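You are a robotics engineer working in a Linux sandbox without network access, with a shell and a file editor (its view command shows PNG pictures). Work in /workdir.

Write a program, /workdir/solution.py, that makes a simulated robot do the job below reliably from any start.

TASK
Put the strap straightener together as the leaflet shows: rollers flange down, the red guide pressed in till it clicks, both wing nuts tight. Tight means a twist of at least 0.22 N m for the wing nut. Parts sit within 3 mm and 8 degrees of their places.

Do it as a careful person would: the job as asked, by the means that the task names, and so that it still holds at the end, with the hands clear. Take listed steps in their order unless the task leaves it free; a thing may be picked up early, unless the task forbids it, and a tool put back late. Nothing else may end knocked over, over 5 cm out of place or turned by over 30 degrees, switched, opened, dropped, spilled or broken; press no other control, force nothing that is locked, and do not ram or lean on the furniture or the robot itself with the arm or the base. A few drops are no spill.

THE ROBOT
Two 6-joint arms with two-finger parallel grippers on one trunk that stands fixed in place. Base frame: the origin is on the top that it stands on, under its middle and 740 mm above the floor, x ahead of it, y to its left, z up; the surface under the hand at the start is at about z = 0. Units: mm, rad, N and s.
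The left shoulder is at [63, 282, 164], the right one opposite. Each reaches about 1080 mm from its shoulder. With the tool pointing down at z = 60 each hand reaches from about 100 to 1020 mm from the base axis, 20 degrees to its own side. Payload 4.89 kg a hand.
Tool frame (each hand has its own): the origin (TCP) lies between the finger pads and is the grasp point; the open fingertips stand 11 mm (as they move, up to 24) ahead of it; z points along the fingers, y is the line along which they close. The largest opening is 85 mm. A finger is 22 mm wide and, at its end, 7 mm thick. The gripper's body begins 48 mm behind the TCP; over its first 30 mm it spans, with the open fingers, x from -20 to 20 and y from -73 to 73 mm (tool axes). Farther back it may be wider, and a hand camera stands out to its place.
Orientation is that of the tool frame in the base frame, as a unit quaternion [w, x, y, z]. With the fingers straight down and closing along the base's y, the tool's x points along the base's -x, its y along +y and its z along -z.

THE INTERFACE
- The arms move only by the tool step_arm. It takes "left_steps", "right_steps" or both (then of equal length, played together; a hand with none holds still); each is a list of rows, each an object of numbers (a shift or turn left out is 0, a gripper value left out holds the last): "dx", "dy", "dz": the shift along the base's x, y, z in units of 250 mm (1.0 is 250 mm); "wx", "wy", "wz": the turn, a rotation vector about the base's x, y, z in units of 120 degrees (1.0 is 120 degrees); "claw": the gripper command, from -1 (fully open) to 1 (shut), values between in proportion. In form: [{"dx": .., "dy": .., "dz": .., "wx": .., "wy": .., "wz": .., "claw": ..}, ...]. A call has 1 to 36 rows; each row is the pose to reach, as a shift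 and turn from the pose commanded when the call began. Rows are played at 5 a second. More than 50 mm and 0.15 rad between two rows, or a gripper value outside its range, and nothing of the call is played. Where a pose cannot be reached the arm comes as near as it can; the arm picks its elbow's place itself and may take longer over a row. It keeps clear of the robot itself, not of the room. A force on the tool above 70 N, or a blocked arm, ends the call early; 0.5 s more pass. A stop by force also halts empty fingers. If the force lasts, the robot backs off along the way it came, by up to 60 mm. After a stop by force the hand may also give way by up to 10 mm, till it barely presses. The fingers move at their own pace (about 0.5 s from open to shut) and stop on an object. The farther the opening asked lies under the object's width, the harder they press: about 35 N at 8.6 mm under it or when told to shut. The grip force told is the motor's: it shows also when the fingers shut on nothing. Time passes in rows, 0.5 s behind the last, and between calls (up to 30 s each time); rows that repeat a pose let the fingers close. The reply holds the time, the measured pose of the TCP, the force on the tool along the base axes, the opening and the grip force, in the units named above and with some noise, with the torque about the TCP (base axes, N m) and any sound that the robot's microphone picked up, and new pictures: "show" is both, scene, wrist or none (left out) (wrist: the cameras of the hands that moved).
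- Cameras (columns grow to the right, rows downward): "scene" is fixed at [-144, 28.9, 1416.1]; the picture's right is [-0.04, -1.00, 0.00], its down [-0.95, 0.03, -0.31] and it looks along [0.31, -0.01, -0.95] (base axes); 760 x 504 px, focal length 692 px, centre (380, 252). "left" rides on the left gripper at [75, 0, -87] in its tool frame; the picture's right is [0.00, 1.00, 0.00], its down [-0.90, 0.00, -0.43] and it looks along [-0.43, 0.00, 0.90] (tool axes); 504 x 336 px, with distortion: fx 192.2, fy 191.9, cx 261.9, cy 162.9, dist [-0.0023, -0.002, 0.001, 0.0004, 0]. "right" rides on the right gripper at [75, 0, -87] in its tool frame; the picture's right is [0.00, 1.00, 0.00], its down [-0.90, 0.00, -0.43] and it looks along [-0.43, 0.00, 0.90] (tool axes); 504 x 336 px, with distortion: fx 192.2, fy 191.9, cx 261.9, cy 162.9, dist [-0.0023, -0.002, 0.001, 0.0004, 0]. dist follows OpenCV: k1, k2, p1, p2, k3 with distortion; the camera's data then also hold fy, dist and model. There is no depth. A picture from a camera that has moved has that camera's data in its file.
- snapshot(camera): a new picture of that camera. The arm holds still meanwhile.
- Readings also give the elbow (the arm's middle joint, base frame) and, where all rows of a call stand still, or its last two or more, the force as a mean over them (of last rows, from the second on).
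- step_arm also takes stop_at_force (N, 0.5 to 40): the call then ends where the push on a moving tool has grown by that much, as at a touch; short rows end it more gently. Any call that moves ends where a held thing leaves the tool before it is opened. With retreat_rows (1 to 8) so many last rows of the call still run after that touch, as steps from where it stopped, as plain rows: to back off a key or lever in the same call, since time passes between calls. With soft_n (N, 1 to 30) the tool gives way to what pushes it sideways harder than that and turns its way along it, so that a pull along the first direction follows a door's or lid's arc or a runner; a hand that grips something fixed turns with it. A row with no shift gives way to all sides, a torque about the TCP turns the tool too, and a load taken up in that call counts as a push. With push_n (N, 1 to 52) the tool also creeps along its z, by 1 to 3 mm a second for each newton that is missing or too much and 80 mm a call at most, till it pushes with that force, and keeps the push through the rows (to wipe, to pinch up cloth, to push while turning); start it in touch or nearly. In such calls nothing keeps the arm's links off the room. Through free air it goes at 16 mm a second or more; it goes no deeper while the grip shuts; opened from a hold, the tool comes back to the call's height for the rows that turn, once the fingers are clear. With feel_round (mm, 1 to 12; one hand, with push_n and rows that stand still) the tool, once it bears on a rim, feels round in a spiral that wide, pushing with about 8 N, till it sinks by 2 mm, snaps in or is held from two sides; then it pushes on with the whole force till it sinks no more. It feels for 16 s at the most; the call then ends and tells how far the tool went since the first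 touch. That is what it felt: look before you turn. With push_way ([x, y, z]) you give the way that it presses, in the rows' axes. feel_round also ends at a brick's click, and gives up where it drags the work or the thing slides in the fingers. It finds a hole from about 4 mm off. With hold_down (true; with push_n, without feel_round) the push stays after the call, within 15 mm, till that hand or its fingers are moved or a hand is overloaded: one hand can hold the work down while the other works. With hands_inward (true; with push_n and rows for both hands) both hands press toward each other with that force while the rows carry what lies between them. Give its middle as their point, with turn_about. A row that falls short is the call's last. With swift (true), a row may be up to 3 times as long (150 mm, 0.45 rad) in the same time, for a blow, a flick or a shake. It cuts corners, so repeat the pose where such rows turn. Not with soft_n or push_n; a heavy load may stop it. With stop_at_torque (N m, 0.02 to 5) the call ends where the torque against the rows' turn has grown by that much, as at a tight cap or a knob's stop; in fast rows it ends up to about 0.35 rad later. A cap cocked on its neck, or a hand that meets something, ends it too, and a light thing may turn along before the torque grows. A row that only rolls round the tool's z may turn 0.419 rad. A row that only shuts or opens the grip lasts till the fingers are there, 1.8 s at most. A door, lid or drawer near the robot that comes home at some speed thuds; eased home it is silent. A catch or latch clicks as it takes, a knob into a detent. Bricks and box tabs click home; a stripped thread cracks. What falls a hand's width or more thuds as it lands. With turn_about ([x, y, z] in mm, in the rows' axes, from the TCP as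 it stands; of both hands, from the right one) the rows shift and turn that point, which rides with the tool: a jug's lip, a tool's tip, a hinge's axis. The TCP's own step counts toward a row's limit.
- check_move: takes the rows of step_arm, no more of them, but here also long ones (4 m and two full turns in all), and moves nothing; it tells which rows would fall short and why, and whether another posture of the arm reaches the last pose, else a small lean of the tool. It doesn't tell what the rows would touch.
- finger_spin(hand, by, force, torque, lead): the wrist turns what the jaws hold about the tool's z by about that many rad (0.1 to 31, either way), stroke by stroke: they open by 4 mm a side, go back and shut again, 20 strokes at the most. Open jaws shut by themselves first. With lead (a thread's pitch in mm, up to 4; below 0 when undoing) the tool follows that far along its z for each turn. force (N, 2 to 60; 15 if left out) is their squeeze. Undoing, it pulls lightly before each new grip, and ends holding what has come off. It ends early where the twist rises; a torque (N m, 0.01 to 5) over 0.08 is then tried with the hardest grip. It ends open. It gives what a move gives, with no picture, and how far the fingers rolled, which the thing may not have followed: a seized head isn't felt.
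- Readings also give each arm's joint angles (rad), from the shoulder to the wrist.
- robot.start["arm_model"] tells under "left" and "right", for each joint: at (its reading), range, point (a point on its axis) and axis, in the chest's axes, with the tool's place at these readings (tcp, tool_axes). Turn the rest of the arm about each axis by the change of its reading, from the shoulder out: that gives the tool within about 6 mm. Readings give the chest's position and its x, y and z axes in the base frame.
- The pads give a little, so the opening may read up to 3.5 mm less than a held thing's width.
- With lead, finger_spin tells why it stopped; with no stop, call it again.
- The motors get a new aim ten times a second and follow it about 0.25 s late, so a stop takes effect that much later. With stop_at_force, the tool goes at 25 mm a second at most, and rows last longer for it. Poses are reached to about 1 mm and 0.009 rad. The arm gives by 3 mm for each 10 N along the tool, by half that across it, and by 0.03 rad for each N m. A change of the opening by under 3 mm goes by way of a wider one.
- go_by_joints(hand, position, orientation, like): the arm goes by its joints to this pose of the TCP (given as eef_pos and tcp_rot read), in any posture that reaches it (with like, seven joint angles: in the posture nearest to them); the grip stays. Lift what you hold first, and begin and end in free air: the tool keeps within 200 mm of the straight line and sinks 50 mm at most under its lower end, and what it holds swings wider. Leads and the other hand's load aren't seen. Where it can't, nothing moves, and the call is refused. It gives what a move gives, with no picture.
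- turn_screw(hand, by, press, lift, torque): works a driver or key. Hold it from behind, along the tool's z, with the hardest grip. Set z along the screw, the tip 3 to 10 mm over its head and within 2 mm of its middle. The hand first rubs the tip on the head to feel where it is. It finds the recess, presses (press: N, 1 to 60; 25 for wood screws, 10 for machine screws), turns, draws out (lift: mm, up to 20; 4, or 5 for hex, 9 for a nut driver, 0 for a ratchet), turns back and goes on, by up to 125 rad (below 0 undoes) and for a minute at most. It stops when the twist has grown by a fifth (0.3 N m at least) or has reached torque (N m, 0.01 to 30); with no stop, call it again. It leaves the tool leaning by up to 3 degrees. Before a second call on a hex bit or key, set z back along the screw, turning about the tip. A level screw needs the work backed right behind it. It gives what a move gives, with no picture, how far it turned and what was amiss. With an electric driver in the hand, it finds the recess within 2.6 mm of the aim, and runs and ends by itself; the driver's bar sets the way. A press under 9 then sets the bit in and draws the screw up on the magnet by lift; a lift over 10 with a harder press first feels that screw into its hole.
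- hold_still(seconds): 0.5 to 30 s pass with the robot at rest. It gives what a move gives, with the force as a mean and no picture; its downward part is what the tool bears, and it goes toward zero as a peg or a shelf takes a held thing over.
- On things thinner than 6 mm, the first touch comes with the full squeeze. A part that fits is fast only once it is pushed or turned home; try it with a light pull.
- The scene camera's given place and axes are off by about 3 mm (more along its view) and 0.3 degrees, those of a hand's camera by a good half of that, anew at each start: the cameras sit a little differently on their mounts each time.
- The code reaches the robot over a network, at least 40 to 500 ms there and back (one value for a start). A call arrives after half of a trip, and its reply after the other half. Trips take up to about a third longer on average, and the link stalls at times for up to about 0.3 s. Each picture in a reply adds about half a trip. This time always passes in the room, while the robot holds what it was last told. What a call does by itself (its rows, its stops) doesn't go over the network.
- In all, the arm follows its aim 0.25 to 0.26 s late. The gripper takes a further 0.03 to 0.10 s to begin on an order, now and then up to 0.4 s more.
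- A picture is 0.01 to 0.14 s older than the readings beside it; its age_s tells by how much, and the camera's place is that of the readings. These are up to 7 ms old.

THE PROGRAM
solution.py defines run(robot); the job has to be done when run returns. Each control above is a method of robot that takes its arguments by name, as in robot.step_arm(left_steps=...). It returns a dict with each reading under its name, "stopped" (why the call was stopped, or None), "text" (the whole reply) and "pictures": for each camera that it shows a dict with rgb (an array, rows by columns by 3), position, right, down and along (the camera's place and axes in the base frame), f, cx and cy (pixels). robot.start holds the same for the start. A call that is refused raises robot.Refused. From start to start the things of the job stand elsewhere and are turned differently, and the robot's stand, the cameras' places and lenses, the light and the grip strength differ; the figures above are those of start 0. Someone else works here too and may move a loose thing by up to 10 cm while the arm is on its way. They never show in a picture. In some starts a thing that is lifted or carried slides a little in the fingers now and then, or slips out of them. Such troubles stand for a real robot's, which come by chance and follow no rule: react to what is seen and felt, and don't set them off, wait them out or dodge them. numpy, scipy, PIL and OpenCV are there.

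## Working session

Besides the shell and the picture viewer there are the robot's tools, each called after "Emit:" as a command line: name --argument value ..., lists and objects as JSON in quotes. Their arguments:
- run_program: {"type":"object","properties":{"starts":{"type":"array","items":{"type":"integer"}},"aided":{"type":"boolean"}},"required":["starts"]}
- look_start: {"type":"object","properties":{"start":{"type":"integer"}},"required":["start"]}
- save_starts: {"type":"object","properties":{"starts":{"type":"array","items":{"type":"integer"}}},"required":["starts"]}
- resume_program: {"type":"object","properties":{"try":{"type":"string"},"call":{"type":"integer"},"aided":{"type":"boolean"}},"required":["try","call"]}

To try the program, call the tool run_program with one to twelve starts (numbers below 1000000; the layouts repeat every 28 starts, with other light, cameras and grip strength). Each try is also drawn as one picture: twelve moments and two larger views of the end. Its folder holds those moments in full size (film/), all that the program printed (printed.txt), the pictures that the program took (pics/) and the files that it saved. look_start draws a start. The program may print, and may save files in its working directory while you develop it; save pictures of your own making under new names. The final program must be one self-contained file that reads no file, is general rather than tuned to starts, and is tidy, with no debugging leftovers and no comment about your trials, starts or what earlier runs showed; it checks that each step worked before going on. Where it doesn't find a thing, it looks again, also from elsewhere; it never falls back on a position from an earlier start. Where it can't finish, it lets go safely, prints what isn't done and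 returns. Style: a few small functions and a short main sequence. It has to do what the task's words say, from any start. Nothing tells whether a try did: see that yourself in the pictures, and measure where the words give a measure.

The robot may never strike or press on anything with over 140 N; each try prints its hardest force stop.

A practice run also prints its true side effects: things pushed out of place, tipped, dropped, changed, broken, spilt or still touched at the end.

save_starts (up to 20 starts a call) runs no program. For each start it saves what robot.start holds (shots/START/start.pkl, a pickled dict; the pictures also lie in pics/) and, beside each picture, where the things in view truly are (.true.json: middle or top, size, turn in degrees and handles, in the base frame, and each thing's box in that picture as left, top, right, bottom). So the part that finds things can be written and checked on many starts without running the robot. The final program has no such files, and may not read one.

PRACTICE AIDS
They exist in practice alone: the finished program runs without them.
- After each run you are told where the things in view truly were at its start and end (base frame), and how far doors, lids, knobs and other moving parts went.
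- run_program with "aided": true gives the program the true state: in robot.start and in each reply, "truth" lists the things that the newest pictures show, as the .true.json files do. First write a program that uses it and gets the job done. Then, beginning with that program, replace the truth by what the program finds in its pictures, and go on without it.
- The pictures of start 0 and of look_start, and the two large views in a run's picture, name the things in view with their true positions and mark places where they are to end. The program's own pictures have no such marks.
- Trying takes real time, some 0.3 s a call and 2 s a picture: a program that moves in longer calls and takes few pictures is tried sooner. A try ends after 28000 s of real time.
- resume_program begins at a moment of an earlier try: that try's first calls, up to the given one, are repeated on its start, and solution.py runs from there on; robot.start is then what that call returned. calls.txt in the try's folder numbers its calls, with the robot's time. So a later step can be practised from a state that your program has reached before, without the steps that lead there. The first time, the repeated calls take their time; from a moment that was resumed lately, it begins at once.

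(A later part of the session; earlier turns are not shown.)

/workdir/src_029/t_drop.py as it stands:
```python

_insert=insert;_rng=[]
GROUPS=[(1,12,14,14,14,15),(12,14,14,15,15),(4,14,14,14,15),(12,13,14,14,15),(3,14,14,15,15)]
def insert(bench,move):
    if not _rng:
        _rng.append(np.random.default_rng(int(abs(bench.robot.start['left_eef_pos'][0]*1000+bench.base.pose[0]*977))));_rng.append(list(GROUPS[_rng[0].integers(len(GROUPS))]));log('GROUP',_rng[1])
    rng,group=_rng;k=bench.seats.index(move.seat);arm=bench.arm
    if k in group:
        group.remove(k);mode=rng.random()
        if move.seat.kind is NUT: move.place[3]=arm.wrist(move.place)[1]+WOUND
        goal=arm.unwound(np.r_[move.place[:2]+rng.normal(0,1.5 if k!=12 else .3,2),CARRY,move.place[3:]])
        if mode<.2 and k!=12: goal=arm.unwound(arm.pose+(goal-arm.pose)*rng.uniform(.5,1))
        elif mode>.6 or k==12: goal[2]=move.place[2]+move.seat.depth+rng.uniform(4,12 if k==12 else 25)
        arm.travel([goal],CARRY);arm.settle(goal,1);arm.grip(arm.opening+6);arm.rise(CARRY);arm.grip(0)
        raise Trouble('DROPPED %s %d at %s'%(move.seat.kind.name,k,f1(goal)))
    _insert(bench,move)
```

```bash
cd /workdir && cat src/c_bench.py
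```

```text
# ---------------------------------------------------------------- what is where

class Bench:
    """The arms, and all that their cameras have shown."""

    def __init__(self, robot):
        self.robot, self.seats = robot, leaflet()
        self.arms = Arm(robot, 'left'), Arm(robot, 'right')
        self.arm, self.base = self.arms[0], None
        self.things, self.strays = [], []       # loose parts off the base and on it
        self.handled = []                       # parts at the places where they were last in the hand
        self.overviews, self.misses = [], []

    def use(self, arm):
        for other in self.arms:
            if other is not arm:
                other.park()
        arm.unpark()
        self.arm = arm

    def mounted(self, base=None, but=None):
        base = base or self.base
        parts = [seat.on(base) for seat in self.seats if seat.filled and seat is not but]
        return [Thing(POSTS, base.pose)] + [replace(part, kind=SPUN_NUT) if part.kind is NUT else part for part in parts]

    def middle(self):
        return to_world(self.base.pose, [*BASE.solids[0][:2], 0])

    def look(self):
        return View(self.robot.snapshot(camera=self.arm.name)['pictures'][self.arm.name], self.arm)

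    def looks(self, poses):
        """The views from those poses that are in reach."""
        for pose in poses:
            way = self.arm.route([np.array(pose, float)], max(pose[2], 170))
            if way:
                self.arm.go(*way)
                yield self.look()

    def find_base(self):
        for arm in sorted(self.arms, key=lambda arm: arm.parked):
            self.use(arm)
            for view in self.looks([330, arm.side * y, 400, -arm.side * QUARTER, 0] for y in (100, 500, 300, -100, 700)):
                self.overviews.append(view)
                for self.base in detect([BASE], [view]):
                    if self.calibrate() > 0.55:
                        return
        raise Trouble('the base is not to be seen')

    def round_base(self):
        """Poses from which the hand's camera sees the base from its four sides."""
        poses = [np.r_[self.middle()[:2], 130 if k % 2 else 170, self.base.pose[3] + k * QUARTER, 0] for k in range(4)]
        poses = [self.arm.unwound(np.r_[to_world(pose, [30, 0, 0]), pose[3:]]) for pose in poses]
        return sorted(poses, key=lambda pose: pose[3], reverse=bool(self.arm.pose[3] > self.arm.bearing))

    def calibrate(self):
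        """Measures the base and the camera's place on the hand from several sides.  Gives how well they match."""
        arm, yaw, views = self.arm, self.base.pose[3], list(self.looks(self.round_base()))
        arm.calibrated = True
        if not views:
            return 0
        turned = Thing(BASE, np.r_[2 * self.middle() - self.base.pose[:3], yaw + np.pi, 0])
        self.base = max((fit(base, views) for base in (self.base, turned)),
                        key=lambda base: base.score + sum(match(thing, views) for thing in self.mounted(base)))
        views = [view.without(self.mounted()) for view in views]

        def score(values):
            arm.mount[:] = values[5:]
            return match(Thing(BASE, values[:5]), views) - 2e-4 * values[5:] @ values[5:]
        values = np.r_[self.base.pose, arm.mount]
        for _ in range(2):
            values, best = climb(score, values, [2, 2, 0, 0.01, 0, *[2 * (len(views) > 1)] * 3])
        self.base.pose, arm.mount[:] = values[:5], values[5:] * (best > 0.55)
        return best

    def track_base(self, views, held=()):
        """Follows small shifts of the base.  Tells whether it is still there."""
        views = [view.without([*self.mounted(), *held]) for view in views]
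        base = fit(self.base, views, pull=0.03)
        found, due = sum((view.contrast(base) for view in views), np.zeros(2))
        if base.score > 0.45 and due > 120:
            self.base = base
        return due < 120 or found > 0.3 * due

    def update(self, views, kinds=PARTS):
        """Brings the list of loose parts up to date."""
        views = [view.without(self.mounted() + self.strays + [t for t in self.things if t.kind not in kinds]) for view in views]
        found = [t for t in detect(kinds, views, [t for t in self.things if t.kind in kinds]) if self.beside_base(t.pose) > 0]

        def outdated(thing):
            clear = [view for view in views if view.surround(thing).sum() > 0.83]
            return any(gap(new, thing.pose[:3]) < 5 for new in found) or (clear and match(thing, clear) < 0.25)
        self.things = found + [t for t in self.things if t.kind not in kinds or not outdated(t)]

    def keep(self, views):
        views = list(views)
        self.overviews += views
        del self.overviews[12:-16]
        self.update(views)

    def sweep(self, arm):
        """Looks along the table, on both sides of the base."""
        self.use(arm)
        ys = self.middle()[1] + arm.side * np.array([420, 250, 80, -90, -260])
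        self.overviews += self.looks([[470, ys[1], 400, -arm.side * QUARTER, 0]])
        xs = np.maximum(290, arm.foot[0] + np.sqrt(np.maximum(0, 285 ** 2 - (ys - arm.foot[1]) ** 2)))
        self.keep(self.looks([x, y, 220, -arm.side * QUARTER, 0] for x, y in zip(xs, ys)))

    def comb(self, arm):
        """Looks from other sides and nearer to the robot, where the arm may have hidden something."""
        self.use(arm)
        ys = self.middle()[1] + np.arange(-400, 401, 200)
        places = [(x, y, 220) for x, column in ((120, ys), (300, ys[::-1])) for y in column]
        self.keep(self.looks([*place, arm.wrist(np.r_[place, 0, 0])[1], 0] for place in places))

    def beside_base(self, point):
        """How far the point is outside the base, seen from above."""
        return gap(self.base, point[..., :3] * [1, 1, 0])

    def bare(self, views, kind, seat=None):
        """The views without what is mounted and might be taken for a part of this kind, but for this seat."""
        posts, *things = self.mounted(but=seat)
        if kind is NUT_SHAPE:
            things = [Thing(PEGS, posts.pose)] + [thing for thing in things if thing.kind is SPUN_NUT]
        return [view.without(things + [posts] * (kind.colour == 'grey')) for view in views]

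    def shows(self, seat, views):
        """Whether a part shows in the seat."""
        return fit(seat.on(self.base), self.bare(views, seat.kind, seat), 0.1, pull=0.05).score > seat.least

    def covered(self, seat):
        return any(other.filled and gap(Thing(other.kind, np.r_[other.at, 0, 0]), np.r_[seat.at[:2], other.at[2]]) <= 0
                   for other in self.seats[self.seats.index(seat) + 1:])

    def on_base(self, kind, seats, views):
        """The part of this kind that shows best on the base or in one of these seats."""
        views = self.bare(views, kind)
        patched = [(view, patch) for view in views for patch in patches(kind.colour, view)
                   if self.beside_base(view.on_level(patch[0], 40)) < 25]
        ways = [way for view, patch in patched for way in guesses(kind, view, patch, LEDGES)
                if self.beside_base(way.pose) < 5 and not in_hole(way)]
        return best_fit(ways, views, 6, [seat.on(self.base) for seat in seats])

    def on_cover(self, views):
        """A loose nut on the cover or on a stud, if there is one."""
        views = self.bare(views, NUT_SHAPE)
        points = to_world(self.base.pose, list(product(range(-96, 97, 2), range(-6, 39, 2), [50])))
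        points = points[gap(Thing(PEGS, self.base.pose), points) > 4]
        edges = sum(view.at(points, view.valid * np.linalg.norm(view.edges, axis=-1)) for view in views)
        busy = points[edges > sum(view.at(points, view.valid) for view in views) / 2 + 0.25]
        if len(busy) < 25:
            return None
        ways = [Thing(NUT_SHAPE, np.r_[np.median(busy[:, :2], axis=0) + shift, TOP + height, k * np.pi / 8, tilt], spin, TOP)
                for height, tilt, spin in NUT.rests for k in range(16) for shift in product((-6, 0, 6), repeat=2)]
        ways += [replace(seat.on(self.base), kind=NUT_SHAPE, pose=seat.on(self.base).pose + [0, 0, -2, k * np.pi / 8, 0])
                 for seat in self.seats if seat.kind is NUT and not seat.filled for k in range(8)]
        return best_fit(ways, views, 12)

    def inspect(self, kind, views):
        """Checks the seats of this kind.  Gives a part that lies on the base instead, if there is one."""
        seats = [seat for seat in self.seats if seat.kind is kind and not self.covered(seat)]
        fastened = kind in (GUIDE, NUT)     # whether these are home can only be felt
        for seat in seats:
            seat.filled, seat.started = seat.filled and (fastened or self.shows(seat, views)), False
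        while empty := [seat for seat in seats if not seat.filled]:
            part = (kind is NUT and self.on_cover(views)) or self.on_base(kind, empty, views)
            seat = next((seat for seat in empty if seat.holds(part, self.base)), None)
            if not seat:
                return part if part.score > 0.4 and part.outline[:, 2].min() > DECK - 7 else None
            if fastened:
                seat.started = True
                return None
            seat.filled = True

    def survey(self):
        """Takes stock: where the base is, which seats are filled, and what lies on the base or near it."""
        views = list(self.looks([self.arm.above(TRAVEL), *self.round_base()]))
        if not self.arm.calibrated:
            self.calibrate()
        if not self.track_base(views):
            self.things = []
            self.find_base()
            raise Trouble('the base has moved')
        self.strays = []
        for kind in PARTS:
            if any(part.kind is kind for part in self.handled) and (stray := self.inspect(kind, views)):
                self.strays.append(stray)
                break
        self.keep(views)

    @contextmanager
    def trying(self, part, hand):
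        """Remembers the grasp, unless it comes off."""
        self.misses.append(np.r_[part.pose[:3], hand[3:]])
        yield
        self.misses.pop()

    def forget(self, *parts):
        self.things, self.strays = ([thing for thing in things if thing not in parts] for things in (self.things, self.strays))

    def failures(self, thing):
        """The grasps at this thing that came to nothing."""
        return [miss for miss in self.misses if np.linalg.norm(miss[:2] - thing.pose[:2]) < 12]

    def doubt(self, thing):
        """Parts show well.  They lie near the base and mostly upright, or else near where they left the hand."""
        unusual = np.linalg.norm(thing.pose[:3] - self.middle()) + 1500 * (1 - likelihood(thing))
        strayed = [2 * np.linalg.norm(thing.pose[:2] - part.pose[:2]) for part in self.handled if part.kind is thing.kind]
        return min([unusual, *strayed]) + 1500 * max(0, 0.66 - thing.score)

    def find(self, kind):
        """The least doubtful loose part of this kind.  The more doubt there is, the longer it searches."""
        searches = [(search, arm) for arm in sorted(self.arms, key=lambda arm: arm.parked) for search in (self.sweep, self.comb)]
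        for limit in (560, 600, 700, 750, 1000):
            doubts = {t: self.doubt(t) + 150 * len(self.failures(t)) for t in self.things if t.kind is kind}
            if min(doubts.values(), default=limit) < limit:
                return min(doubts, key=doubts.get)
            if searches:
                search, arm = searches.pop(0)
                search(arm)
        raise Trouble('the part is not to be seen')

    def overhead(self, part):
        """Views of the part from two sides, as far as there is room."""
        poses = [np.r_[part.pose[:2], 110, self.arm.bearing + k * np.pi / 3, 0] for k in range(6)]
        costs = self.crowding(poses, self.arm.opening, part) + [self.arm.strain(pose) for pose in poses]
        first = min(range(6), key=lambda k: costs[k] + costs[k - 2])
        views = list(self.looks(poses[k] for k in (first, first - 2) if costs[k] < 60))
        self.overviews += views
        return views

    def refind(self, part, views):
        """The part as it shows from close by."""
        before = set(self.things)
        self.update(views, [part.kind])
        near = [t for t in self.things if t not in before and np.linalg.norm(t.pose[:2] - part.pose[:2]) < 14]
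        self.forget(part, *near[:1])
        if not near:
            raise Trouble('the part is not where it was seen')
        self.things.append(propped(near[0], self.bare(views, part.kind)) if len(views) > 1 else near[0])
        return self.things[-1]

    def seen(self, points, colour='table'):
        return np.any([view.at(points, view.plain[colour]) for view in self.overviews], axis=0)

    def crowding(self, poses, opening, part, at_base=False):
        """For each pose, how near the hand comes to other things or to space that was not seen to be free."""
        hand, poses = hand_points(opening), np.array(poses)
        points = np.array([to_world(pose, hand) for pose in poses])
        others = [t for t in self.things + self.strays if t is not part] + [self.base, Thing(FEET, np.zeros(5))] + self.mounted()
        gaps = np.array([gap(thing, points) for thing in others]) - 6 * (hand[:, 2] >= 48)
        nearest = np.vstack([gaps.min(-1), (points[..., 2] + 4 - 0.12 * hand[:, 2]).min(-1)])
        cost = 0.6 * (np.maximum(0, 7 - nearest) ** 2).sum(0) + 100 * (nearest < -2.5).any(0)
        # The wrist must not lean out toward the tall things at the back of the table.
        wrists = np.array([to_world(pose, [0, 0, 310])[0] for pose in poses])
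        cost += (np.maximum(0, wrists - np.maximum(poses[:, 0], self.middle()[0] + 170)) / 10) ** 2
        if at_base:
            return cost
        wooden = (points[..., 2] < DECK + 2) & self.seen(points, 'wood') & ~self.seen(points)
        margins = np.array([to_world(pose, with_margin(hand)) for pose in poses]).swapaxes(0, 1)
        free = self.seen(margins) | (self.seen(margins * [1, 1, 0.6]) & self.seen(margins * [1, 1, 0.3]))
        known = (np.minimum(gaps.min(0), gap(part, points)) < 20) | (self.beside_base(points) < 90)
        unseen = (~free & ~known & (hand[:, 2] <= 100)).sum((0, 2))
        risk = 70 if self.doubt(part) < 500 else 250    # only a sure part is worth reaching into the unknown
        return cost + 60 * np.tanh(wooden.sum(-1) / 6) + risk * np.tanh(70 / risk * (unseen / 230 + (unseen / 75) ** 2))

    def free_spots(self, part):
        """Places with bare table all round, the nearest to the base first."""
        size = 40 + np.abs(corners(tuple(part.kind.solids))).max()
        ring = corners((disc(size / 2, 0, 0), disc(size, 0, 0))).reshape(-1, 3)
        others = [t for t in self.things if t is not part] + [self.base]
        spots = [np.r_[x, self.middle()[1] + y, 0] for x in range(200, 420, 30) for y in range(-420, 421, 30)]
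        spots = [spot for spot in spots if min(gap(thing, spot) for thing in others) > size
                 and self.seen(spot + ring).mean() > 0.85]
        return sorted(spots, key=lambda spot: np.linalg.norm(spot - self.middle()) + 2 * abs(spot[0] - 310))[:12]
```

```bash
cd /workdir && cat src/d_job.py
```

```text
# ---------------------------------------------------------------- choosing grasps

TILTS = np.arange(-5, 6) * np.pi / 16


@dataclass
class Grasp:
    """A way to hold a part, with the hand's poses that take it so and the part's poses that it may be brought to."""
    width: float        # of the part between the fingers
    play: float         # by which they open wider
    hold: np.ndarray    # the part's pose in the hand
    picks: list
    goals: list
    cost: float = 0


@dataclass
class Move:
    """A way to take a part to its seat or, with no seat, to a better position on the table."""
    part: Thing
    seat: Seat
    grasp: Grasp
    pick: tuple         # the hand's pose at the part
    place: tuple        # the hand's pose at the goal
    cost: float


def facings(part, spin):
    """The yaws of a hand that grips the part at this spin, by the tilt that the part has as seen from that hand."""
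    yaw, tilt = part.pose[3], min(part.pose[4], 1.68)  # a nut that lies on its wings drops upright from there
    if part.lying:
        ways = (0, np.pi) if part.kind in (AXLE, SPACER) else (0,)     # these are alike at both ends
        return [(tilt, yaw + np.array(ways)), (-tilt, yaw + np.pi + np.array(ways))] if abs(spin - part.spin) < 0.5 else []
    yaws = yaw - spin + np.arange(part.kind.turns) * 2 * np.pi / part.kind.turns
    return [(0, yaws)] if part.upright else [(np.pi, yaws), (-np.pi, yaws)]


def hand_on(part, yaw, lean, tilt, width):
    """The hand's pose that grips the part, whose tilt seen from the hand is lean."""
    bite = part.kind.bite + max(0, 11 * abs(np.sin(lean - tilt)) - 3)
    tips = to_world(np.r_[part.pose[:3], yaw, lean], [0, 0, bite if abs(lean) < 3 else -bite])
    tips[2] = max(tips[2] - 4 * part.lying, part.floor + 0.5 + 11 * abs(np.sin(tilt)))
    return backed(np.r_[tips, yaw, tilt], finger_reach(width))


def hand_for(goal, hold):
    """The hand's pose that brings the held part to the goal."""
    pose = goal - np.r_[0, 0, 0, hold[3:]]
    pose[:3] -= axes(pose) @ hold[:3]
    return pose


def seat_goals(seat, base, spin):
    return [seat.on(base).pose + [0, 0, 0, k * 2 * np.pi / seat.kind.turns - spin, 0] for k in range(seat.kind.turns)]


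def table_goals(bench, part, height, tilt):
    """Poses on the bare table.  A part that is laid down needs room for a hand to lean over its upper end."""
    goals = [np.r_[spot[:2], height, step * np.pi / 6, tilt] for spot in bench.free_spots(part) for step in range(12)]
    if abs(np.sin(tilt)) < 0.5 or not goals:
        return goals[:36]
    costs = np.zeros(len(goals))
    for turn, lean in ((0, np.pi / 4), (np.pi, -np.pi / 4)):
        hands = [backed(np.r_[goal[:2], 16, goal[3] + turn, lean * np.sign(tilt)], 24) for goal in goals]
        costs += bench.crowding(hands, 46, part) + [min(arm.strain(hand) for arm in bench.arms) for hand in hands]
    return [goals[index] for index in np.argsort(costs)[:12]]


def turned_goals(bench, part, lean):
    """A part is stood upright, one quarter turn at a time."""
    height, tilt = part.kind.rests[1][:2] if abs(lean) > 3 else (-min(solid[5] for solid in part.kind.solids), 0)
    return table_goals(bench, part, height, np.copysign(tilt, lean))


def aligned_grasps(part, goals_for, tilts=TILTS):
    """Grasps that leave the part's lower end free.  The hand tilts on the way by as much as the part must."""
    for spin, width in part.kind.grips.items():
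        for lean, yaws in facings(part, spin):
            goals = goals_for(spin, lean)
            for tilt in tilts:
                if goals and abs(tilt + goals[0][4] - lean) < 1.07:
                    picks = [hand_on(part, yaw, lean, tilt, width) for yaw in yaws]
                    yield Grasp(width, 14, np.r_[to_local(picks[0], part.pose[:3]), 0, lean - tilt], picks, goals)


def plain_grasps(bench, part):
    """Grasps from above that need little room, to put the part down elsewhere as it lies."""
    floor, count = part.outline[:, 2].min(), 4 if part.lying or part.kind.turns <= 2 else 12
    goals = table_goals(bench, part, part.pose[2] - floor, part.pose[4])
    for turn in np.arange(count) * 2 * np.pi / count:
        yaw = part.pose[3] + turn
        along = axes([0, 0, 0, yaw, 0])
        length, width, _ = np.ptp(part.outline @ along, axis=0)
        for side, tilt in product((-1, 0, 1), TILTS[3:8:2]) if width < 60 and goals else ():
            tips = part.pose[:3] + side * (15 if length > 40 else 5) * along[:, 0]
            tips[2] = max(tips[2] - 6, floor + 0.5 + 11 * abs(np.sin(tilt)))
            pick = backed(np.r_[tips, yaw, tilt], finger_reach(width))
            hold = np.r_[to_local(pick, part.pose[:3]), -turn, part.pose[4] - tilt]
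            yield Grasp(width, 8, hold, [pick], goals, 100 + 4 * abs(side))


def moves(bench, part, grasps, seat=None):
    """The moves with these grasps for which there is room."""
    def roomy(poses, opening, failures=(), at_base=False):
        repeats = [sum(np.linalg.norm(wrap(pose - miss)[3:]) < 0.45 for miss in failures) for pose in poses]
        costs = bench.crowding(poses, opening, part, at_base) + 15 * np.array(repeats)
        return [(tuple(pose), cost) for pose, cost in zip(poses, costs) if cost < 100]

    for grasp in grasps:
        picks = roomy(grasp.picks, grasp.width + grasp.play, bench.failures(part), part in bench.strays)
        places = picks and roomy([hand_for(goal, grasp.hold) for goal in grasp.goals], grasp.width + 5, at_base=bool(seat))
        yield from (Move(part, seat, grasp, pick, place, grasp.cost + a + b) for (pick, a), (place, b) in product(picks, places))


def options(bench, part, seat):
    """Groups of moves for the part; a later group is for when nothing of the earlier one is in reach."""
    kind = part.kind
    direct = moves(bench, part, aligned_grasps(part, lambda spin, _: seat_goals(seat, bench.base, spin),
                                               [0] if kind is NUT else TILTS), seat)
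    turning = moves(bench, part, aligned_grasps(part, lambda _, lean: turned_goals(bench, part, lean)))
    aside = moves(bench, part, plain_grasps(bench, part))
    if part.leans:
        return [aside]
    if part in bench.strays:
        settled = kind is seat.kind and part.upright and abs(part.outline[:, 2].min() - DECK) < 3
        return [direct, aside] if settled else [aside]
    return [direct, aside] if part.upright else [chain(turning, aside)]


def ranked(arms, group):
    """The moves with the arms that they may suit: the better ones first, but with few changes of arm."""
    strain = lru_cache(None)(lambda arm, pose: arm.strain(np.array(pose)))
    yaw = lru_cache(None)(lambda arm, pose: arm.unwound(np.array(pose))[3])

    def cost(arm, move):
        turning = abs(yaw(arm, move.pick) - arm.pose[3]) + abs(yaw(arm, move.place) - yaw(arm, move.pick))
        view = 20 * max(0, move.pick[4]) ** 2   # tilted this way, the camera sees the part at a glancing angle
        return move.cost + strain(arm, move.pick) + strain(arm, move.place) + view + 0.3 * turning + 6 * arm.parked
    choices = [(cost(arm, move), arm, move) for move in group for arm in arms]
    choices.sort(key=lambda choice: (choice[0] // 15, choice[1].parked, choice[0]))
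    return [(arm, move) for total, arm, move in choices if total < 150 + move.grasp.cost]


def plan(bench, part, seat):
    """The best move that is in reach; the arm for it is made ready."""
    can_pick = lru_cache(None)(lambda arm, pose: arm.route([backed(np.array(pose), 70), np.array(pose)], TRAVEL))
    can_place = lru_cache(None)(lambda arm, pose: arm.route([raised(np.array(pose), 60), np.array(pose)], TRAVEL))
    with bench.trying(part, part.pose):
        for arm, move in chain.from_iterable(ranked(bench.arms, group) for group in options(bench, part, seat)):
            bench.use(arm)
            if can_pick(arm, move.pick) and can_place(arm, move.place):
                if not arm.calibrated:
                    bench.calibrate()
                return replace(move, pick=arm.unwound(np.array(move.pick)), place=np.array(move.place))
        raise Trouble('no grasp is in reach')


# ---------------------------------------------------------------- the steps

AIMS = (0, 0), (0, 0), (2, 0), (-1, 1.7), (-1, -1.7)    # where to feel for a seat, one after the other
HUB = 73.5      # height of the tool with the fingertips round a nut, just clear of the cover
WOUND = 2.3     # how far the wrist turns either way
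TIGHT = 0.36    # N m, with a margin for the noise of the reading


def approach(bench, move, *distances):
    """Brings the open hand to these distances from the part."""
    bench.arm.grip(move.grasp.width + move.grasp.play)
    bench.arm.travel([backed(move.pick, distance) for distance in distances])


def choose(bench, seat):
    """The part to move next: one that lies on the base, or else one for the seat, seen from close by."""
    if bench.strays and len(bench.failures(bench.strays[0])) < 8:
        return bench.strays[0]
    part = bench.find(seat.kind)
    move = plan(bench, part, seat)
    with bench.trying(part, move.pick):
        views = bench.overhead(part) if likelihood(part) < 1 else []    # one picture would not tell how it lies
        if len(views) < 2:
            approach(bench, move, 70)
            views.append(bench.look())
        return bench.refind(part, views)


def pick_up(bench, move):
    """Takes a last look at the part and grips it."""
    arm, grasp = bench.arm, move.grasp
    approach(bench, move, 70, 27)
    part = fit(move.part, bench.bare([bench.look()], move.part.kind), pull=0.01 + 0.04 * max(0, move.pick[4]))
    bench.forget(move.part)
    if part.score < 0.25:
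        raise Trouble('the part has gone')
    move.pick += part.pose - move.part.pose
    arm.settle(backed(move.pick, 27), grasp.play / 5.5)
    arm.go(move.pick, stride=9, exact=True, slack=3, stop_at_force=8)
    grasp.hold[:3] = to_local(arm.pose, part.pose[:3]) * [1, 0, 1]
    if not max(3, grasp.width - 6) < arm.grip(0) < grasp.width + 5.5:
        raise Trouble('the fingers did not close on the part')


def set_down(arm, pose):
    """Lowers the held part till it touches."""
    arm.travel([raised(pose, 14)], CARRY)
    arm.go(raised(arm.unwound(pose), -2), stride=4, slack=16, stop_at_force=3)


def insert(bench, move):
    """Lowers the held part into its seat, feeling for it."""
    arm, seat, hold = bench.arm, move.seat, move.grasp.hold
    if seat.kind is NUT:    # with the wrist wound back for screwing
        move.place[3] = arm.wrist(move.place)[1] + WOUND
    turn = move.place[3] - seat.on(bench.base).pose[3]
    arm.travel([np.r_[move.place[:2], CARRY, move.place[3:]]], CARRY)
    for aim in AIMS:
        held = Thing(seat.kind, np.r_[to_world(arm.pose, hold[:3]), arm.pose[3], 0], -turn)
        if not bench.track_base([bench.look()], [held, replace(held, pose=raised(held.pose, -7))]):
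            raise Trouble('the base is not where it was')
        seated = arm.unwound(hand_for(seat.on(bench.base).pose + [0, 0, 0, turn, 0], hold))
        arm.settle(seated + [*aim, seat.depth + 11, 0, 0], 1)
        told = arm.press(10, 4)
        short = arm.pose[2] - seated[2]
        home = short < max(4, seat.depth / 2) or (short < 9 and 'it sank' in told)
        if home and seat.kind is GUIDE:
            told += arm.press(25, 1)
            home = 'snap' in told or arm.pose[2] < seated[2] - 1
        if home:
            return
        arm.rise(CARRY)
    raise Trouble('the part does not go in')


def click_guide(bench, seat):
    """Presses a guide that sits in its slot home with the shut fingers."""
    arm, guide = bench.arm, seat.on(bench.base)
    home = np.r_[guide.pose[:2], guide.outline[:, 2].max() + finger_reach(0), arm.wrist(guide.pose)[1], 0]
    arm.grip(0)
    arm.travel([raised(home, 14)])
    if 'snap' not in arm.press(25, 1) and arm.pose[2] > home[2] + 1:
        raise Trouble('the guide does not click')


def grip_nut(bench, seat):
    """Closes the fingers on a nut that sits on its stud."""
    arm, pose = bench.arm, np.r_[seat.on(bench.base).pose[:2], HUB, 0, 0]
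    pose[3] = arm.wrist(pose)[1] + WOUND
    arm.grip(52)
    arm.travel([raised(pose, 40)])
    if arm.go(pose, stride=9, exact=True, slack=45, stop_at_force=5) or arm.grip(0) < 12:
        raise Trouble('no nut is to be felt on the stud')


def tighten(arm):
    """Screws the held nut down by half turns.  The fingers grip across the hub, so that their edges bear on the wings."""
    for _ in range(20):
        stopped = arm.roll(max(arm.pose[3] - np.pi, arm.bearing - WOUND), 0, 0.16, stop_at_torque=0.25)
        by_the_tips = arm.opening > 33
        if arm.opening < 12:
            raise Trouble('the fingers have lost the nut')
        for _ in range(6 if stopped and not by_the_tips else 0):
            arm.roll(arm.pose[3] - 0.1, 0, 0.05)
            if arm.twist() > TIGHT and arm.opening > 12:
                return
        across = arm.pose[3] + QUARTER * by_the_tips
        arm.roll(across + (arm.bearing + WOUND + 0.3 - across) // np.pi * np.pi, 48, 0.4, sink=arm.pose[2] - HUB)
    raise Trouble('the nut does not come tight')


def let_go(arm):
    arm.grip(arm.opening + 5)
    if arm.pose[2] < CARRY - 5:
        arm.rise(CARRY)


def deliver(bench, move):
    """Takes the held part to its goal or, failing that, back to where it was."""
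    arm = bench.arm
    try:
        if move.seat:
            insert(bench, move)
        else:
            set_down(arm, move.place)
    except Trouble:
        if arm.opening > max(3, move.grasp.width - 6):
            arm.rise(CARRY)
            set_down(arm, move.pick)
        raise


def bring(bench, seat):
    """Takes a part to the seat, or only to a better position on the table.  Tells whether it is in the seat."""
    move = plan(bench, choose(bench, seat), seat)
    with bench.trying(move.part, move.pick):
        pick_up(bench, move)
    try:
        bench.arm.rise(CARRY)
        deliver(bench, move)
    finally:
        bench.handled.append(replace(move.part, pose=bench.arm.pose))
    return bool(move.seat)


def mount(bench, seat):
    """One try at the seat.  Tells whether the part was both felt and seen to be home."""
    if seat.started:
        (grip_nut if seat.kind is NUT else click_guide)(bench, seat)
    elif not bring(bench, seat):
        return False
    if seat.kind is NUT:
        tighten(bench.arm)
    seat.filled = True
    let_go(bench.arm)
    views = [bench.look()]
    return bench.track_base(views) and (seat.kind is NUT or bench.shows(seat, views))


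def assemble(bench):
    """Fills the seats in order.  It takes stock after each setback and after each step of the leaflet."""
    setbacks, sure = 0, True
    while setbacks < 24:
        try:
            if not sure:
                let_go(bench.arm)
                bench.survey()
            empty = [seat for seat in bench.seats if not seat.filled]
            if not empty:
                return
            worked = mount(bench, empty[0])
            sure = worked and not empty[0].ends_step
        except (Trouble, bench.robot.Refused) as trouble:
            print(trouble)
            worked = sure = False
        setbacks += not worked


def run(robot):
    bench = Bench(robot)
    try:
        bench.find_base()
        bench.sweep(bench.arm)
        assemble(bench)
        let_go(bench.arm)
        bench.arm.rise(170)
    except (Trouble, robot.Refused) as trouble:
        print(trouble)
    missing = [seat.kind.name for seat in bench.seats if not seat.filled]
    print('Not done: ' + ', '.join(missing) if missing else 'The straightener is put together.')
```

```bash
cd /workdir && cat t45.py && echo ------ && cat ds.py && echo ------ && cat off.py && echo ----- && cat src/z_dev.py && echo ----- && cat src/t_drop.py && echo ---- && cat rb.py && echo ---- && cat sm ev && nproc && free -m
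```

```text
from off import *
import sys
def fit5(thing,views,pull=0.002,w=0.1):
    reach = np.abs(corners(tuple(thing.kind.solids))).max()
    steps = np.array([3, 3, 4, 3 / reach,4/reach])
    def score(pose):
        change = (pose - thing.pose) * [1, 1, 1, reach,reach]
        return match(replace(thing, pose=pose), views) - pull * np.linalg.norm(change) - 0.003 * abs(change[2])
    pose,best=climb(score,thing.pose,steps,.1)
    return replace(thing,pose=pose,score=best)
def f(t): return '%s %s %.2f'%(t.kind.name[:3],np.round(np.r_[t.pose[:3],np.degrees(t.pose[3:])],1).tolist(),t.score)
import glob
for r in ds.runs('027','028','029','030'):
    D=ds.load(r)
    for i in range(len(D)-1):
        if 'overhead' in D[i]['tag'] and 'overhead' in D[i+1]['tag'] and D[i+1]['clock']-D[i]['clock']<12:
            V=[mkview(D[i]),mkview(D[i+1])];c=np.array(D[i]['reply'][D[i]['hand']+'_eef_pos'])
            T=[x for x in (D[i]['truth'] or [])+(D[i+1]['truth'] or []) if np.linalg.norm(np.array(x['centre'][:2])-c[:2])<16]
            if not T: continue
            x=T[0];ks={'axle':[AXLE],'roller':[ORANGE,WHITE],'brass spacer':[SPACER],'wing nut':[NUT],'strap guide':[GUIDE],'cover plate':[COVER]}.get(x['name'])
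            if not ks: continue
            F=[t for t in detect(ks,V) if np.linalg.norm(t.pose[:2]-c[:2])<20]
            print(r,i,x['name'],np.round(x['centre']).tolist(),x['tilt'],'|',*([f(F[0]),'->',f(P:=propped(F[0],V)),'LEANS'*P.leans] if F else ['none']),flush=True)
------
import pickle,cv2,glob,numpy as np,types
from mont import mont
from geo import proj
def load(run):
    D=pickle.load(open(f'/workdir/runs/{run}/data.pkl','rb'))
    for i,d in enumerate(D): d['pic']['rgb']=cv2.imdecode(d['pic']['rgb'],1);d['run']=run;d['i']=i
    return D
def runs(*pat): return [r.split('/')[-2] for p in pat for r in sorted(glob.glob(f'/workdir/runs/{p}*/data.pkl'))]
def crop(d,X,r=32,img=None):
    u,v=proj(d['pic'],X).round().astype(int);I=d['pic']['rgb'][...,::-1] if img is None else img
    I=cv2.copyMakeBorder(np.ascontiguousarray(I),200,200,200,200,0);return I[v+200-r:v+200+r,u+200-r:u+200+r]
------
import ds,types,time,numpy as np,cv2
from mont import mont
import glob
for f in ('a_head','b_arm','c_see','c_bench','d_job'): exec(compile(open(f'/workdir/src/{f}.py').read(),f,'exec'))
MOUNT={}
class FakeRobot:
    def __init__(s,reply): s.start=dict(reply,arm_model={'left':{'point':[[60,420,0]]},'right':{'point':[[60,-420,0]]}})
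def mkview(d):
    A=Arm(FakeRobot(d['reply']),d['hand']);A.mount=d['mount'].copy() if 'mount' in d else MOUNT.setdefault((d['run'],d['hand']),np.zeros(3));v=View(d['pic'],A);v.d=d;return v
def truth(d,name): return [t for t in d['truth'] if t['name']==name]
def true_base(d):
    t=truth(d,'straightener base')
    if not t: return None
    p=np.r_[t[0]['centre'][:2],0,np.radians(t[0]['yaw']),0];p[:3]=to_world(p,[12.5,-13.5,0]);return p
def overlay(v,things,S=2,colour=None):
    I=v.d['pic']['rgb'][...,::-1].copy() if colour is None else np.uint8(np.dstack([v.maps[colour]*255]*3))
    I[v.valid==0]=I[v.valid==0]//2+np.uint8([60,0,60]);I=cv2.resize(I,None,fx=S,fy=S,interpolation=cv2.INTER_CUBIC)
    for t in things:
        k=t.kind;up=abs(t.pose[4])<.5
        for sh in v.project(to_world(t.pose,corners((*(up and k.faces or k.solids),*(k.holes if up else ()))),t.spin)):
            cv2.polylines(I,[cv2.convexHull(np.int32(np.clip((sh+.5)*S-.5,-5000,5000)*8))],True,(0,255,255),1,cv2.LINE_AA,3)
    return I
-----

import pickle,sys,time
LOG=open('log.txt','w');DATA=[];CLOCK=[0];B=[]
def log(*a): print('%6.1f'%CLOCK[0],*a,file=LOG,flush=True)
def f1(a): return np.round(np.r_[a[:3],np.degrees(a[3:])],1).tolist()
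def ds(t): return '%s(%.0f,%.0f,%.0f y%.0f t%.0f s%.0f) %.2f'%(t.kind.name[:3],*t.pose[:3],*np.degrees(t.pose[3:]),np.degrees(t.spin),t.score)+' LEANS'*t.leans
def caller():
    f=sys._getframe(2);out=[]
    while f:
        n=f.f_code.co_name
        if n not in ('run','_run','<module>','<lambda>','<genexpr>','<listcomp>','wrapped','fill','mount','bring','w','assemble','deliver') and f.f_code.co_filename.endswith('solution.py'): out.append(n)
        f=f.f_back
    return '/'.join(out[::-1])
class Spy:
    def __init__(s,r): s.r=r;s.start=r.start;s.Refused=r.Refused;s.last={};s.checks=0
    def __getattr__(s,name):
        def wrapped(**k):
            o=getattr(s.r,name)(**k);CLOCK[0]=o.get('clock',CLOCK[0])
            if name=='check_move': s.checks+=1;return o
            if name=='snapshot':
                h=k['camera'];p=dict(o['pictures'][h]);p['rgb']=cv2.imencode('.png',p['rgb'])[1];b=B[0]
                DATA.append(dict(tag=caller(),hand=h,pic=p,truth=o.get('truth'),reply=s.last,clock=CLOCK[0],mount=b.arm.mount.copy(),base=b.base and b.base.pose.copy(),filled=[x.filled for x in b.seats]))
                held=[(t['name'],np.round(to_local(b.arm.pose,np.array(t['centre'])),1).tolist(),t['tilt']) for t in o.get('truth') or [] if np.linalg.norm(to_local(b.arm.pose,np.array(t['centre']))-[0,0,-20])<25]
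                log('PIC',len(DATA)-1,caller(),f1(b.arm.pose),*held);return o
            s.last={a:b for a,b in o.items() if a!='pictures'}
            h=B[0].arm.name if name=='hold_still' else 'left' if 'left_steps' in k else 'right'
            opts={a:b for a,b in k.items() if not a.endswith('_steps') and a not in ('push_way','hand')}
            extra=[l for l in o['text'].split('\n') if not l.startswith(('clock','left_','right_','chest','stopped in','stops so','hardest','head pan')) and 'joints allow' not in l]
            if o['stopped'] or extra or set(opts)-{'stop_at_force'} or 'pick_up/grip' in caller():
                log(h[0],caller(),opts,o[h+'_eef_pos'],'w',o[h+'_width'],'F',o[h+'_contact_force'],(o['stopped'] or '').replace('the commanded pose is now the measured one',''),*extra,'T',o[h+'_torque'])
            return o
        return wrapped
def spy(owner,name,after):
    f=getattr(owner,name) if owner else globals()[name]
    def w(*a,**k): r=f(*a,**k);after(r,*a);return r
    setattr(owner,name,w) if owner else globals().update({name:w})
spy(Bench,'__init__',lambda r,b,*a:B.append(b))
spy(Trouble,'__init__',lambda r,t,*a:log('TROUBLE',caller(),*a))
def _p(m,b,part,seat): log('PLAN',ds(part),b.arm.name,'seat' if m.seat else 'RELAY',f1(m.pick),f1(m.place),'w',m.grasp.width,'cost %.0f'%m.cost,'checks',b.robot.checks);b.robot.checks=0
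spy(None,'plan',_p)
spy(Bench,'calibrate',lambda r,b:log('CALIB',b.arm.name,round(r,2),b.arm.mount.round(1),f1(b.base.pose)))
spy(Bench,'track_base',lambda r,b,*a:log('TRACK',r,round(b.base.score,2),f1(b.base.pose)))
spy(Bench,'shows',lambda r,b,s,v:log('SHOWS',s.kind.name,b.seats.index(s),len(v),r) if not r or len(v)==1 else 0)
spy(Bench,'on_base',lambda r,b,*a:log('ONBASE',ds(r),to_local(b.base.pose,r.pose[:3]).round(1)))
spy(Bench,'on_cover',lambda r,b,*a:r and log('ONCOVER',ds(r),to_local(b.base.pose,r.pose[:3]).round(1)))
spy(Bench,'survey',lambda r,b:log('SURVEY',''.join('01s'[bool(s.filled)+2*s.started] for s in b.seats),*map(ds,b.strays),'cpu %.0f'%time.process_time()))
spy(Bench,'keep',lambda r,b,*a:log('THINGS',*[ds(t) for t in b.things]))
spy(None,'fit',lambda r,t,*a:caller()=='pick_up' and log('FINE',ds(r),np.round(r.pose-t.pose,2)[[0,1,3]]))
_run=run
def run(robot):
    try: _run(Spy(robot))
    finally: pickle.dump(DATA,open('data.pkl','wb'));log('END cpu %.0f'%time.process_time())
-----

_deliver=deliver;_rng=[]
def deliver(bench,move):
    if not _rng:
        rng=np.random.default_rng(int(abs(bench.robot.start['left_eef_pos'][0]*1000+bench.base.pose[0]*977)))
        _rng.extend([rng,[int(k) for k in (rng.integers(5),*rng.choice(np.arange(5,10),1),rng.integers(10,12),rng.choice([12,13,13]),rng.integers(14,16))]]);log('GROUP',_rng[1])
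    rng,group=_rng;arm=bench.arm;k=bench.seats.index(move.seat) if move.seat else None
    if k in group:
        group.remove(k);mode=rng.random();start=arm.pose.copy()
        goal=arm.unwound(np.r_[move.place[:2],CARRY,move.place[3:]])
        if mode<.65:
            a=rng.uniform(0,2*np.pi);way=np.r_[np.cos(a),np.sin(a),0,0,0]*rng.uniform(4,16)
            arm.travel([np.r_[start[:2],CARRY,start[3],np.clip(start[4]+rng.normal(0,.15),-.5,.5)]],CARRY);start=arm.pose.copy()
        else:
            arm.travel([start+(goal-start)*rng.uniform(.2,.75)],CARRY);start=arm.pose.copy();way=np.r_[(goal-start)[:2]/np.linalg.norm((goal-start)[:2]),0,0,0]*rng.uniform(10,25)
        rows=arm.rows([start+way*j for j in (.5,1.5,2.5,3,3)])
        for row in rows: row['claw']=float(1-(arm.opening+6)/42.5)
        arm.step(rows);arm.grip(0)
        raise Trouble('DROPPED %s %d at %s %s'%(move.seat.kind.name,k,f1(start),'lift' if mode<.65 else 'way'))
    _deliver(bench,move)
----
# rebuild a bench offline at a moment of a run
from off import *
import re,sys,pickle
KN={k.name[:3]:k for k in PARTS}
def parse(s):
    out=[]
    for m in re.finditer(r'(\w\w\w)\((-?\d+),(-?\d+),(-?\d+) y(-?\d+) t(-?\d+) s(-?\d+)\) (-?[\d.]+)',s):
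        k=KN[m[1]];x,y,z,yaw,t,sp,sc=map(float,m.groups()[1:])
        h,t,sp=min(k.rests,key=lambda r:abs(np.degrees(r[1])-t)+abs(np.degrees(r[2])-sp)+.01*min(abs(z-r[0]-f) for f in (0,18)))
        fl=min((0,18,39,46,53),key=lambda f:abs(z-h-f))
        out.append(Thing(k,np.r_[x,y,fl+h if abs(z-h-fl)<1 else z,np.radians(yaw),t],sp,fl,sc))
    return out
def rebuild(run,t):
    D=[d for d in ds.load(run) if d['clock']<=t+.05];L=[l for l in open(f'runs/{run}/log.txt') if float(l.split()[0])<=t+.05]
    b=Bench(FakeRobot(D[-1]['reply']));b.base=Thing(BASE,D[-1]['base'].copy())
    for s,f in zip(b.seats,D[-1]['filled']): s.filled=f
    b.overviews=[mkview(d) for d in D if re.search('find_base/looks|sweep|comb|survey',d['tag'])];del b.overviews[12:-16]
    b.things=parse([l for l in L if 'THINGS' in l][-1])
    for a in b.arms: a.parked=a.name!=D[-1]['hand']
    b.arm=[a for a in b.arms if not a.parked][0]
    return b,D,L
def f1(a): return np.round(np.r_[a[:3],np.degrees(a[3:])]).astype(int).tolist()
if __name__=='__main__':
    b,D,L=rebuild(sys.argv[1],float(sys.argv[2]))
    p=parse([l for l in L if 'PLAN' in l][-1])[0];b.things=[t for t in b.things if np.linalg.norm(t.pose[:2]-p.pose[:2])>10]+[p]
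    seat=[s for s in b.seats if not s.filled][0]
    print([ (t.kind.name[:3],f1(t.pose)) for t in b.things]);print([f1(s)[:2] for s in b.free_spots(p)])
    gs=aligned_grasps(p,(lambda spin,_:seat_goals(seat,b.base,spin)) if p.upright else lambda spin,lean:turned_goals(b,p,lean))
    for g in gs:
        c=b.crowding(g.picks,g.width+g.play,p,False);pl=[hand_for(x,g.hold) for x in g.goals];c2=b.crowding(pl,g.width+5,p,p.upright)
        st=lambda q:min(a.strain(q) for a in b.arms)
        i=np.argmin(c+[st(q) for q in g.picks]);j=np.argmin(c2+[st(q) for q in pl])
        print('pick',f1(g.picks[i]),'%.0f+%.0f'%(c[i],st(g.picks[i])),'place',f1(pl[j]),'%.0f+%.0f'%(c2[j],st(pl[j])))
    for g in options(b,p,seat):
        t0=time.time();r=ranked(b.arms,g);print('group',len(r),'%.1fs'%(time.time()-t0))
        for a,m in r[:4]: print('  ',a.name,bool(m.seat),f1(np.array(m.pick)),f1(np.array(m.place)),'w%.0f c%.0f'%(m.grasp.width,m.cost),'%.0f %.0f'%(a.strain(np.array(m.pick)),a.strain(np.array(m.place))))
----
#!/bin/bash
# troubles of a run, compactly
for d in runs/$1*; do echo "== $d $(grep -c PIC $d/log.txt) pics, $(tail -1 $d/log.txt|cut -c1-30)"; grep -E "TROUBLE|RELAY|CALIB|TRACK False" $d/log.txt | sed 's/; the commanded pose.*//; s/TROUBLE/!/' | cut -c1-${3:-170} | head -${2:-12}; done
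#!/bin/bash
# events of one run: ev RUN from to
awk -v a=${2:-0} -v b=${3:-99999} '$1>=a && $1<=b' runs/$1/log.txt | sed "s,  head pan.*,," | grep -vE "^ *[0-9.]+ [lr] .*(go|grip)/step \{\} [^a-z]*w[^a-z]*$|TRACK True|survey/looks|calibrate/looks|keep/looks|FINE|refind/look" | sed 's/; the commanded pose.*//; s/the force on the tool changed by as much as was asked/TOUCH/; s/ checks [0-9]*//; s/ T \[.*//' | cut -c1-${4:-200}
2
               total        used        free      shared  buff/cache   available
Mem:            3984         341        2805          13        1082        3643
Swap:              0           0           0
```

```bash
cd /workdir && cp -r src src_031 && cat t25.py && echo ---- && cat t30.py && echo ---- && cat t48.py && ls runs | tail -25
```

```text
from off import *
import sys
D=ds.load(sys.argv[1]);ims=[]
for i in eval(sys.argv[2]):
    d=D[i];v=mkview(d);I=overlay(v,[],1)
    I=cv2.resize(d['pic']['rgb'][40:300,110:410,::-1],None,fx=1.7,fy=1.7,interpolation=cv2.INTER_CUBIC);cv2.putText(I,str(i),(5,20),0,.7,(0,255,255),2);ims.append(I)
while len(ims)%3: ims.append(ims[0]*0)
cv2.imwrite('v/a.png',np.vstack([np.hstack(ims[i:i+3]) for i in range(0,len(ims),3)]))
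----
import pickle,sys,re,numpy as np,glob
from off import *
for r in ds.runs(*sys.argv[1:]):
    D=pickle.load(open(f'runs/{r}/data.pkl','rb'))
    L=open(f'runs/{r}/log.txt').read().split('\n')
    for l in L:
        if 'TROUBLE' in l and ('DROPPED' in l or 'left the tool' in l):
            t=float(l.split()[0]);idx=[i for i,d in enumerate(D) if d['clock']>t][:4]
            if not idx: continue
            seen={};b=D[idx[0]]['base']
            for i in idx:
                for x in D[i]['truth'] or []:
                    if x['name'] in('axle','roller','brass spacer','wing nut','strap guide','cover plate'):
                        c=np.array(x['centre']);k=(x['name'],*(c/3).round())
                        if not any(n==x['name'] and np.linalg.norm(c-y)<3 for n,y,_ in seen.values()): seen[k]=(x['name'],c,x)
            out=[]
            for n,c,x in seen.values():
                u=to_local(b,c);usual={'axle':(28,30),'roller':(11,),'brass spacer':(11,),'wing nut':(10,),'strap guide':(17,),'cover plate':(17,)}[n]
                seat=any(np.linalg.norm(u[:2]-s.at[:2])<2.5 and abs(u[2]-s.at[2]+8*(n=='wing nut'))<2 and n.split()[-1][:4] in s.kind.name+' plat' for s in leaflet())
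                if (min(abs(c[2]-h) for h in usual)>1.2 or x['tilt']>5) and not (seat and x['tilt']<5): out.append('%s %s t%s'%(n,u.round().astype(int).tolist(),x['tilt']))
            print(r[4:],idx[0],re.sub(r'.*TROUBLE \S+','',l)[:42],'->',out)
----
import pickle,glob,numpy as np
from scipy.spatial.transform import Rotation as R
out=[]
for f in sorted(glob.glob('runs/03[01]*/data.pkl')):
    D=pickle.load(open(f,'rb'));o=[]
    for a,d in zip(D,D[1:]):
        if 'insert/look' in a['tag'] and d['clock']-a['clock']>90 and sum(a['filled'])>=14:
            w,x,y,z=d['reply'][d['hand']+'_tcp_rot'];m=R.from_quat([x,y,z,w]).as_matrix();o.append((round(np.degrees(np.arccos(-m[2,2])),1),round(d['clock']-a['clock'])))
    print(f[5:17],o)
029_start14
029_start16
029_start19
029_start21
029_start22
030_start28
030_start29
030_start30
030_start31
030_start32
030_start33
030_start34
030_start35
030_start36
030_start37
031_start38
031_start39
031_start40
031_start41
031_start42
031_start43
031_start44
031_start45
031_start46
031_start47
```

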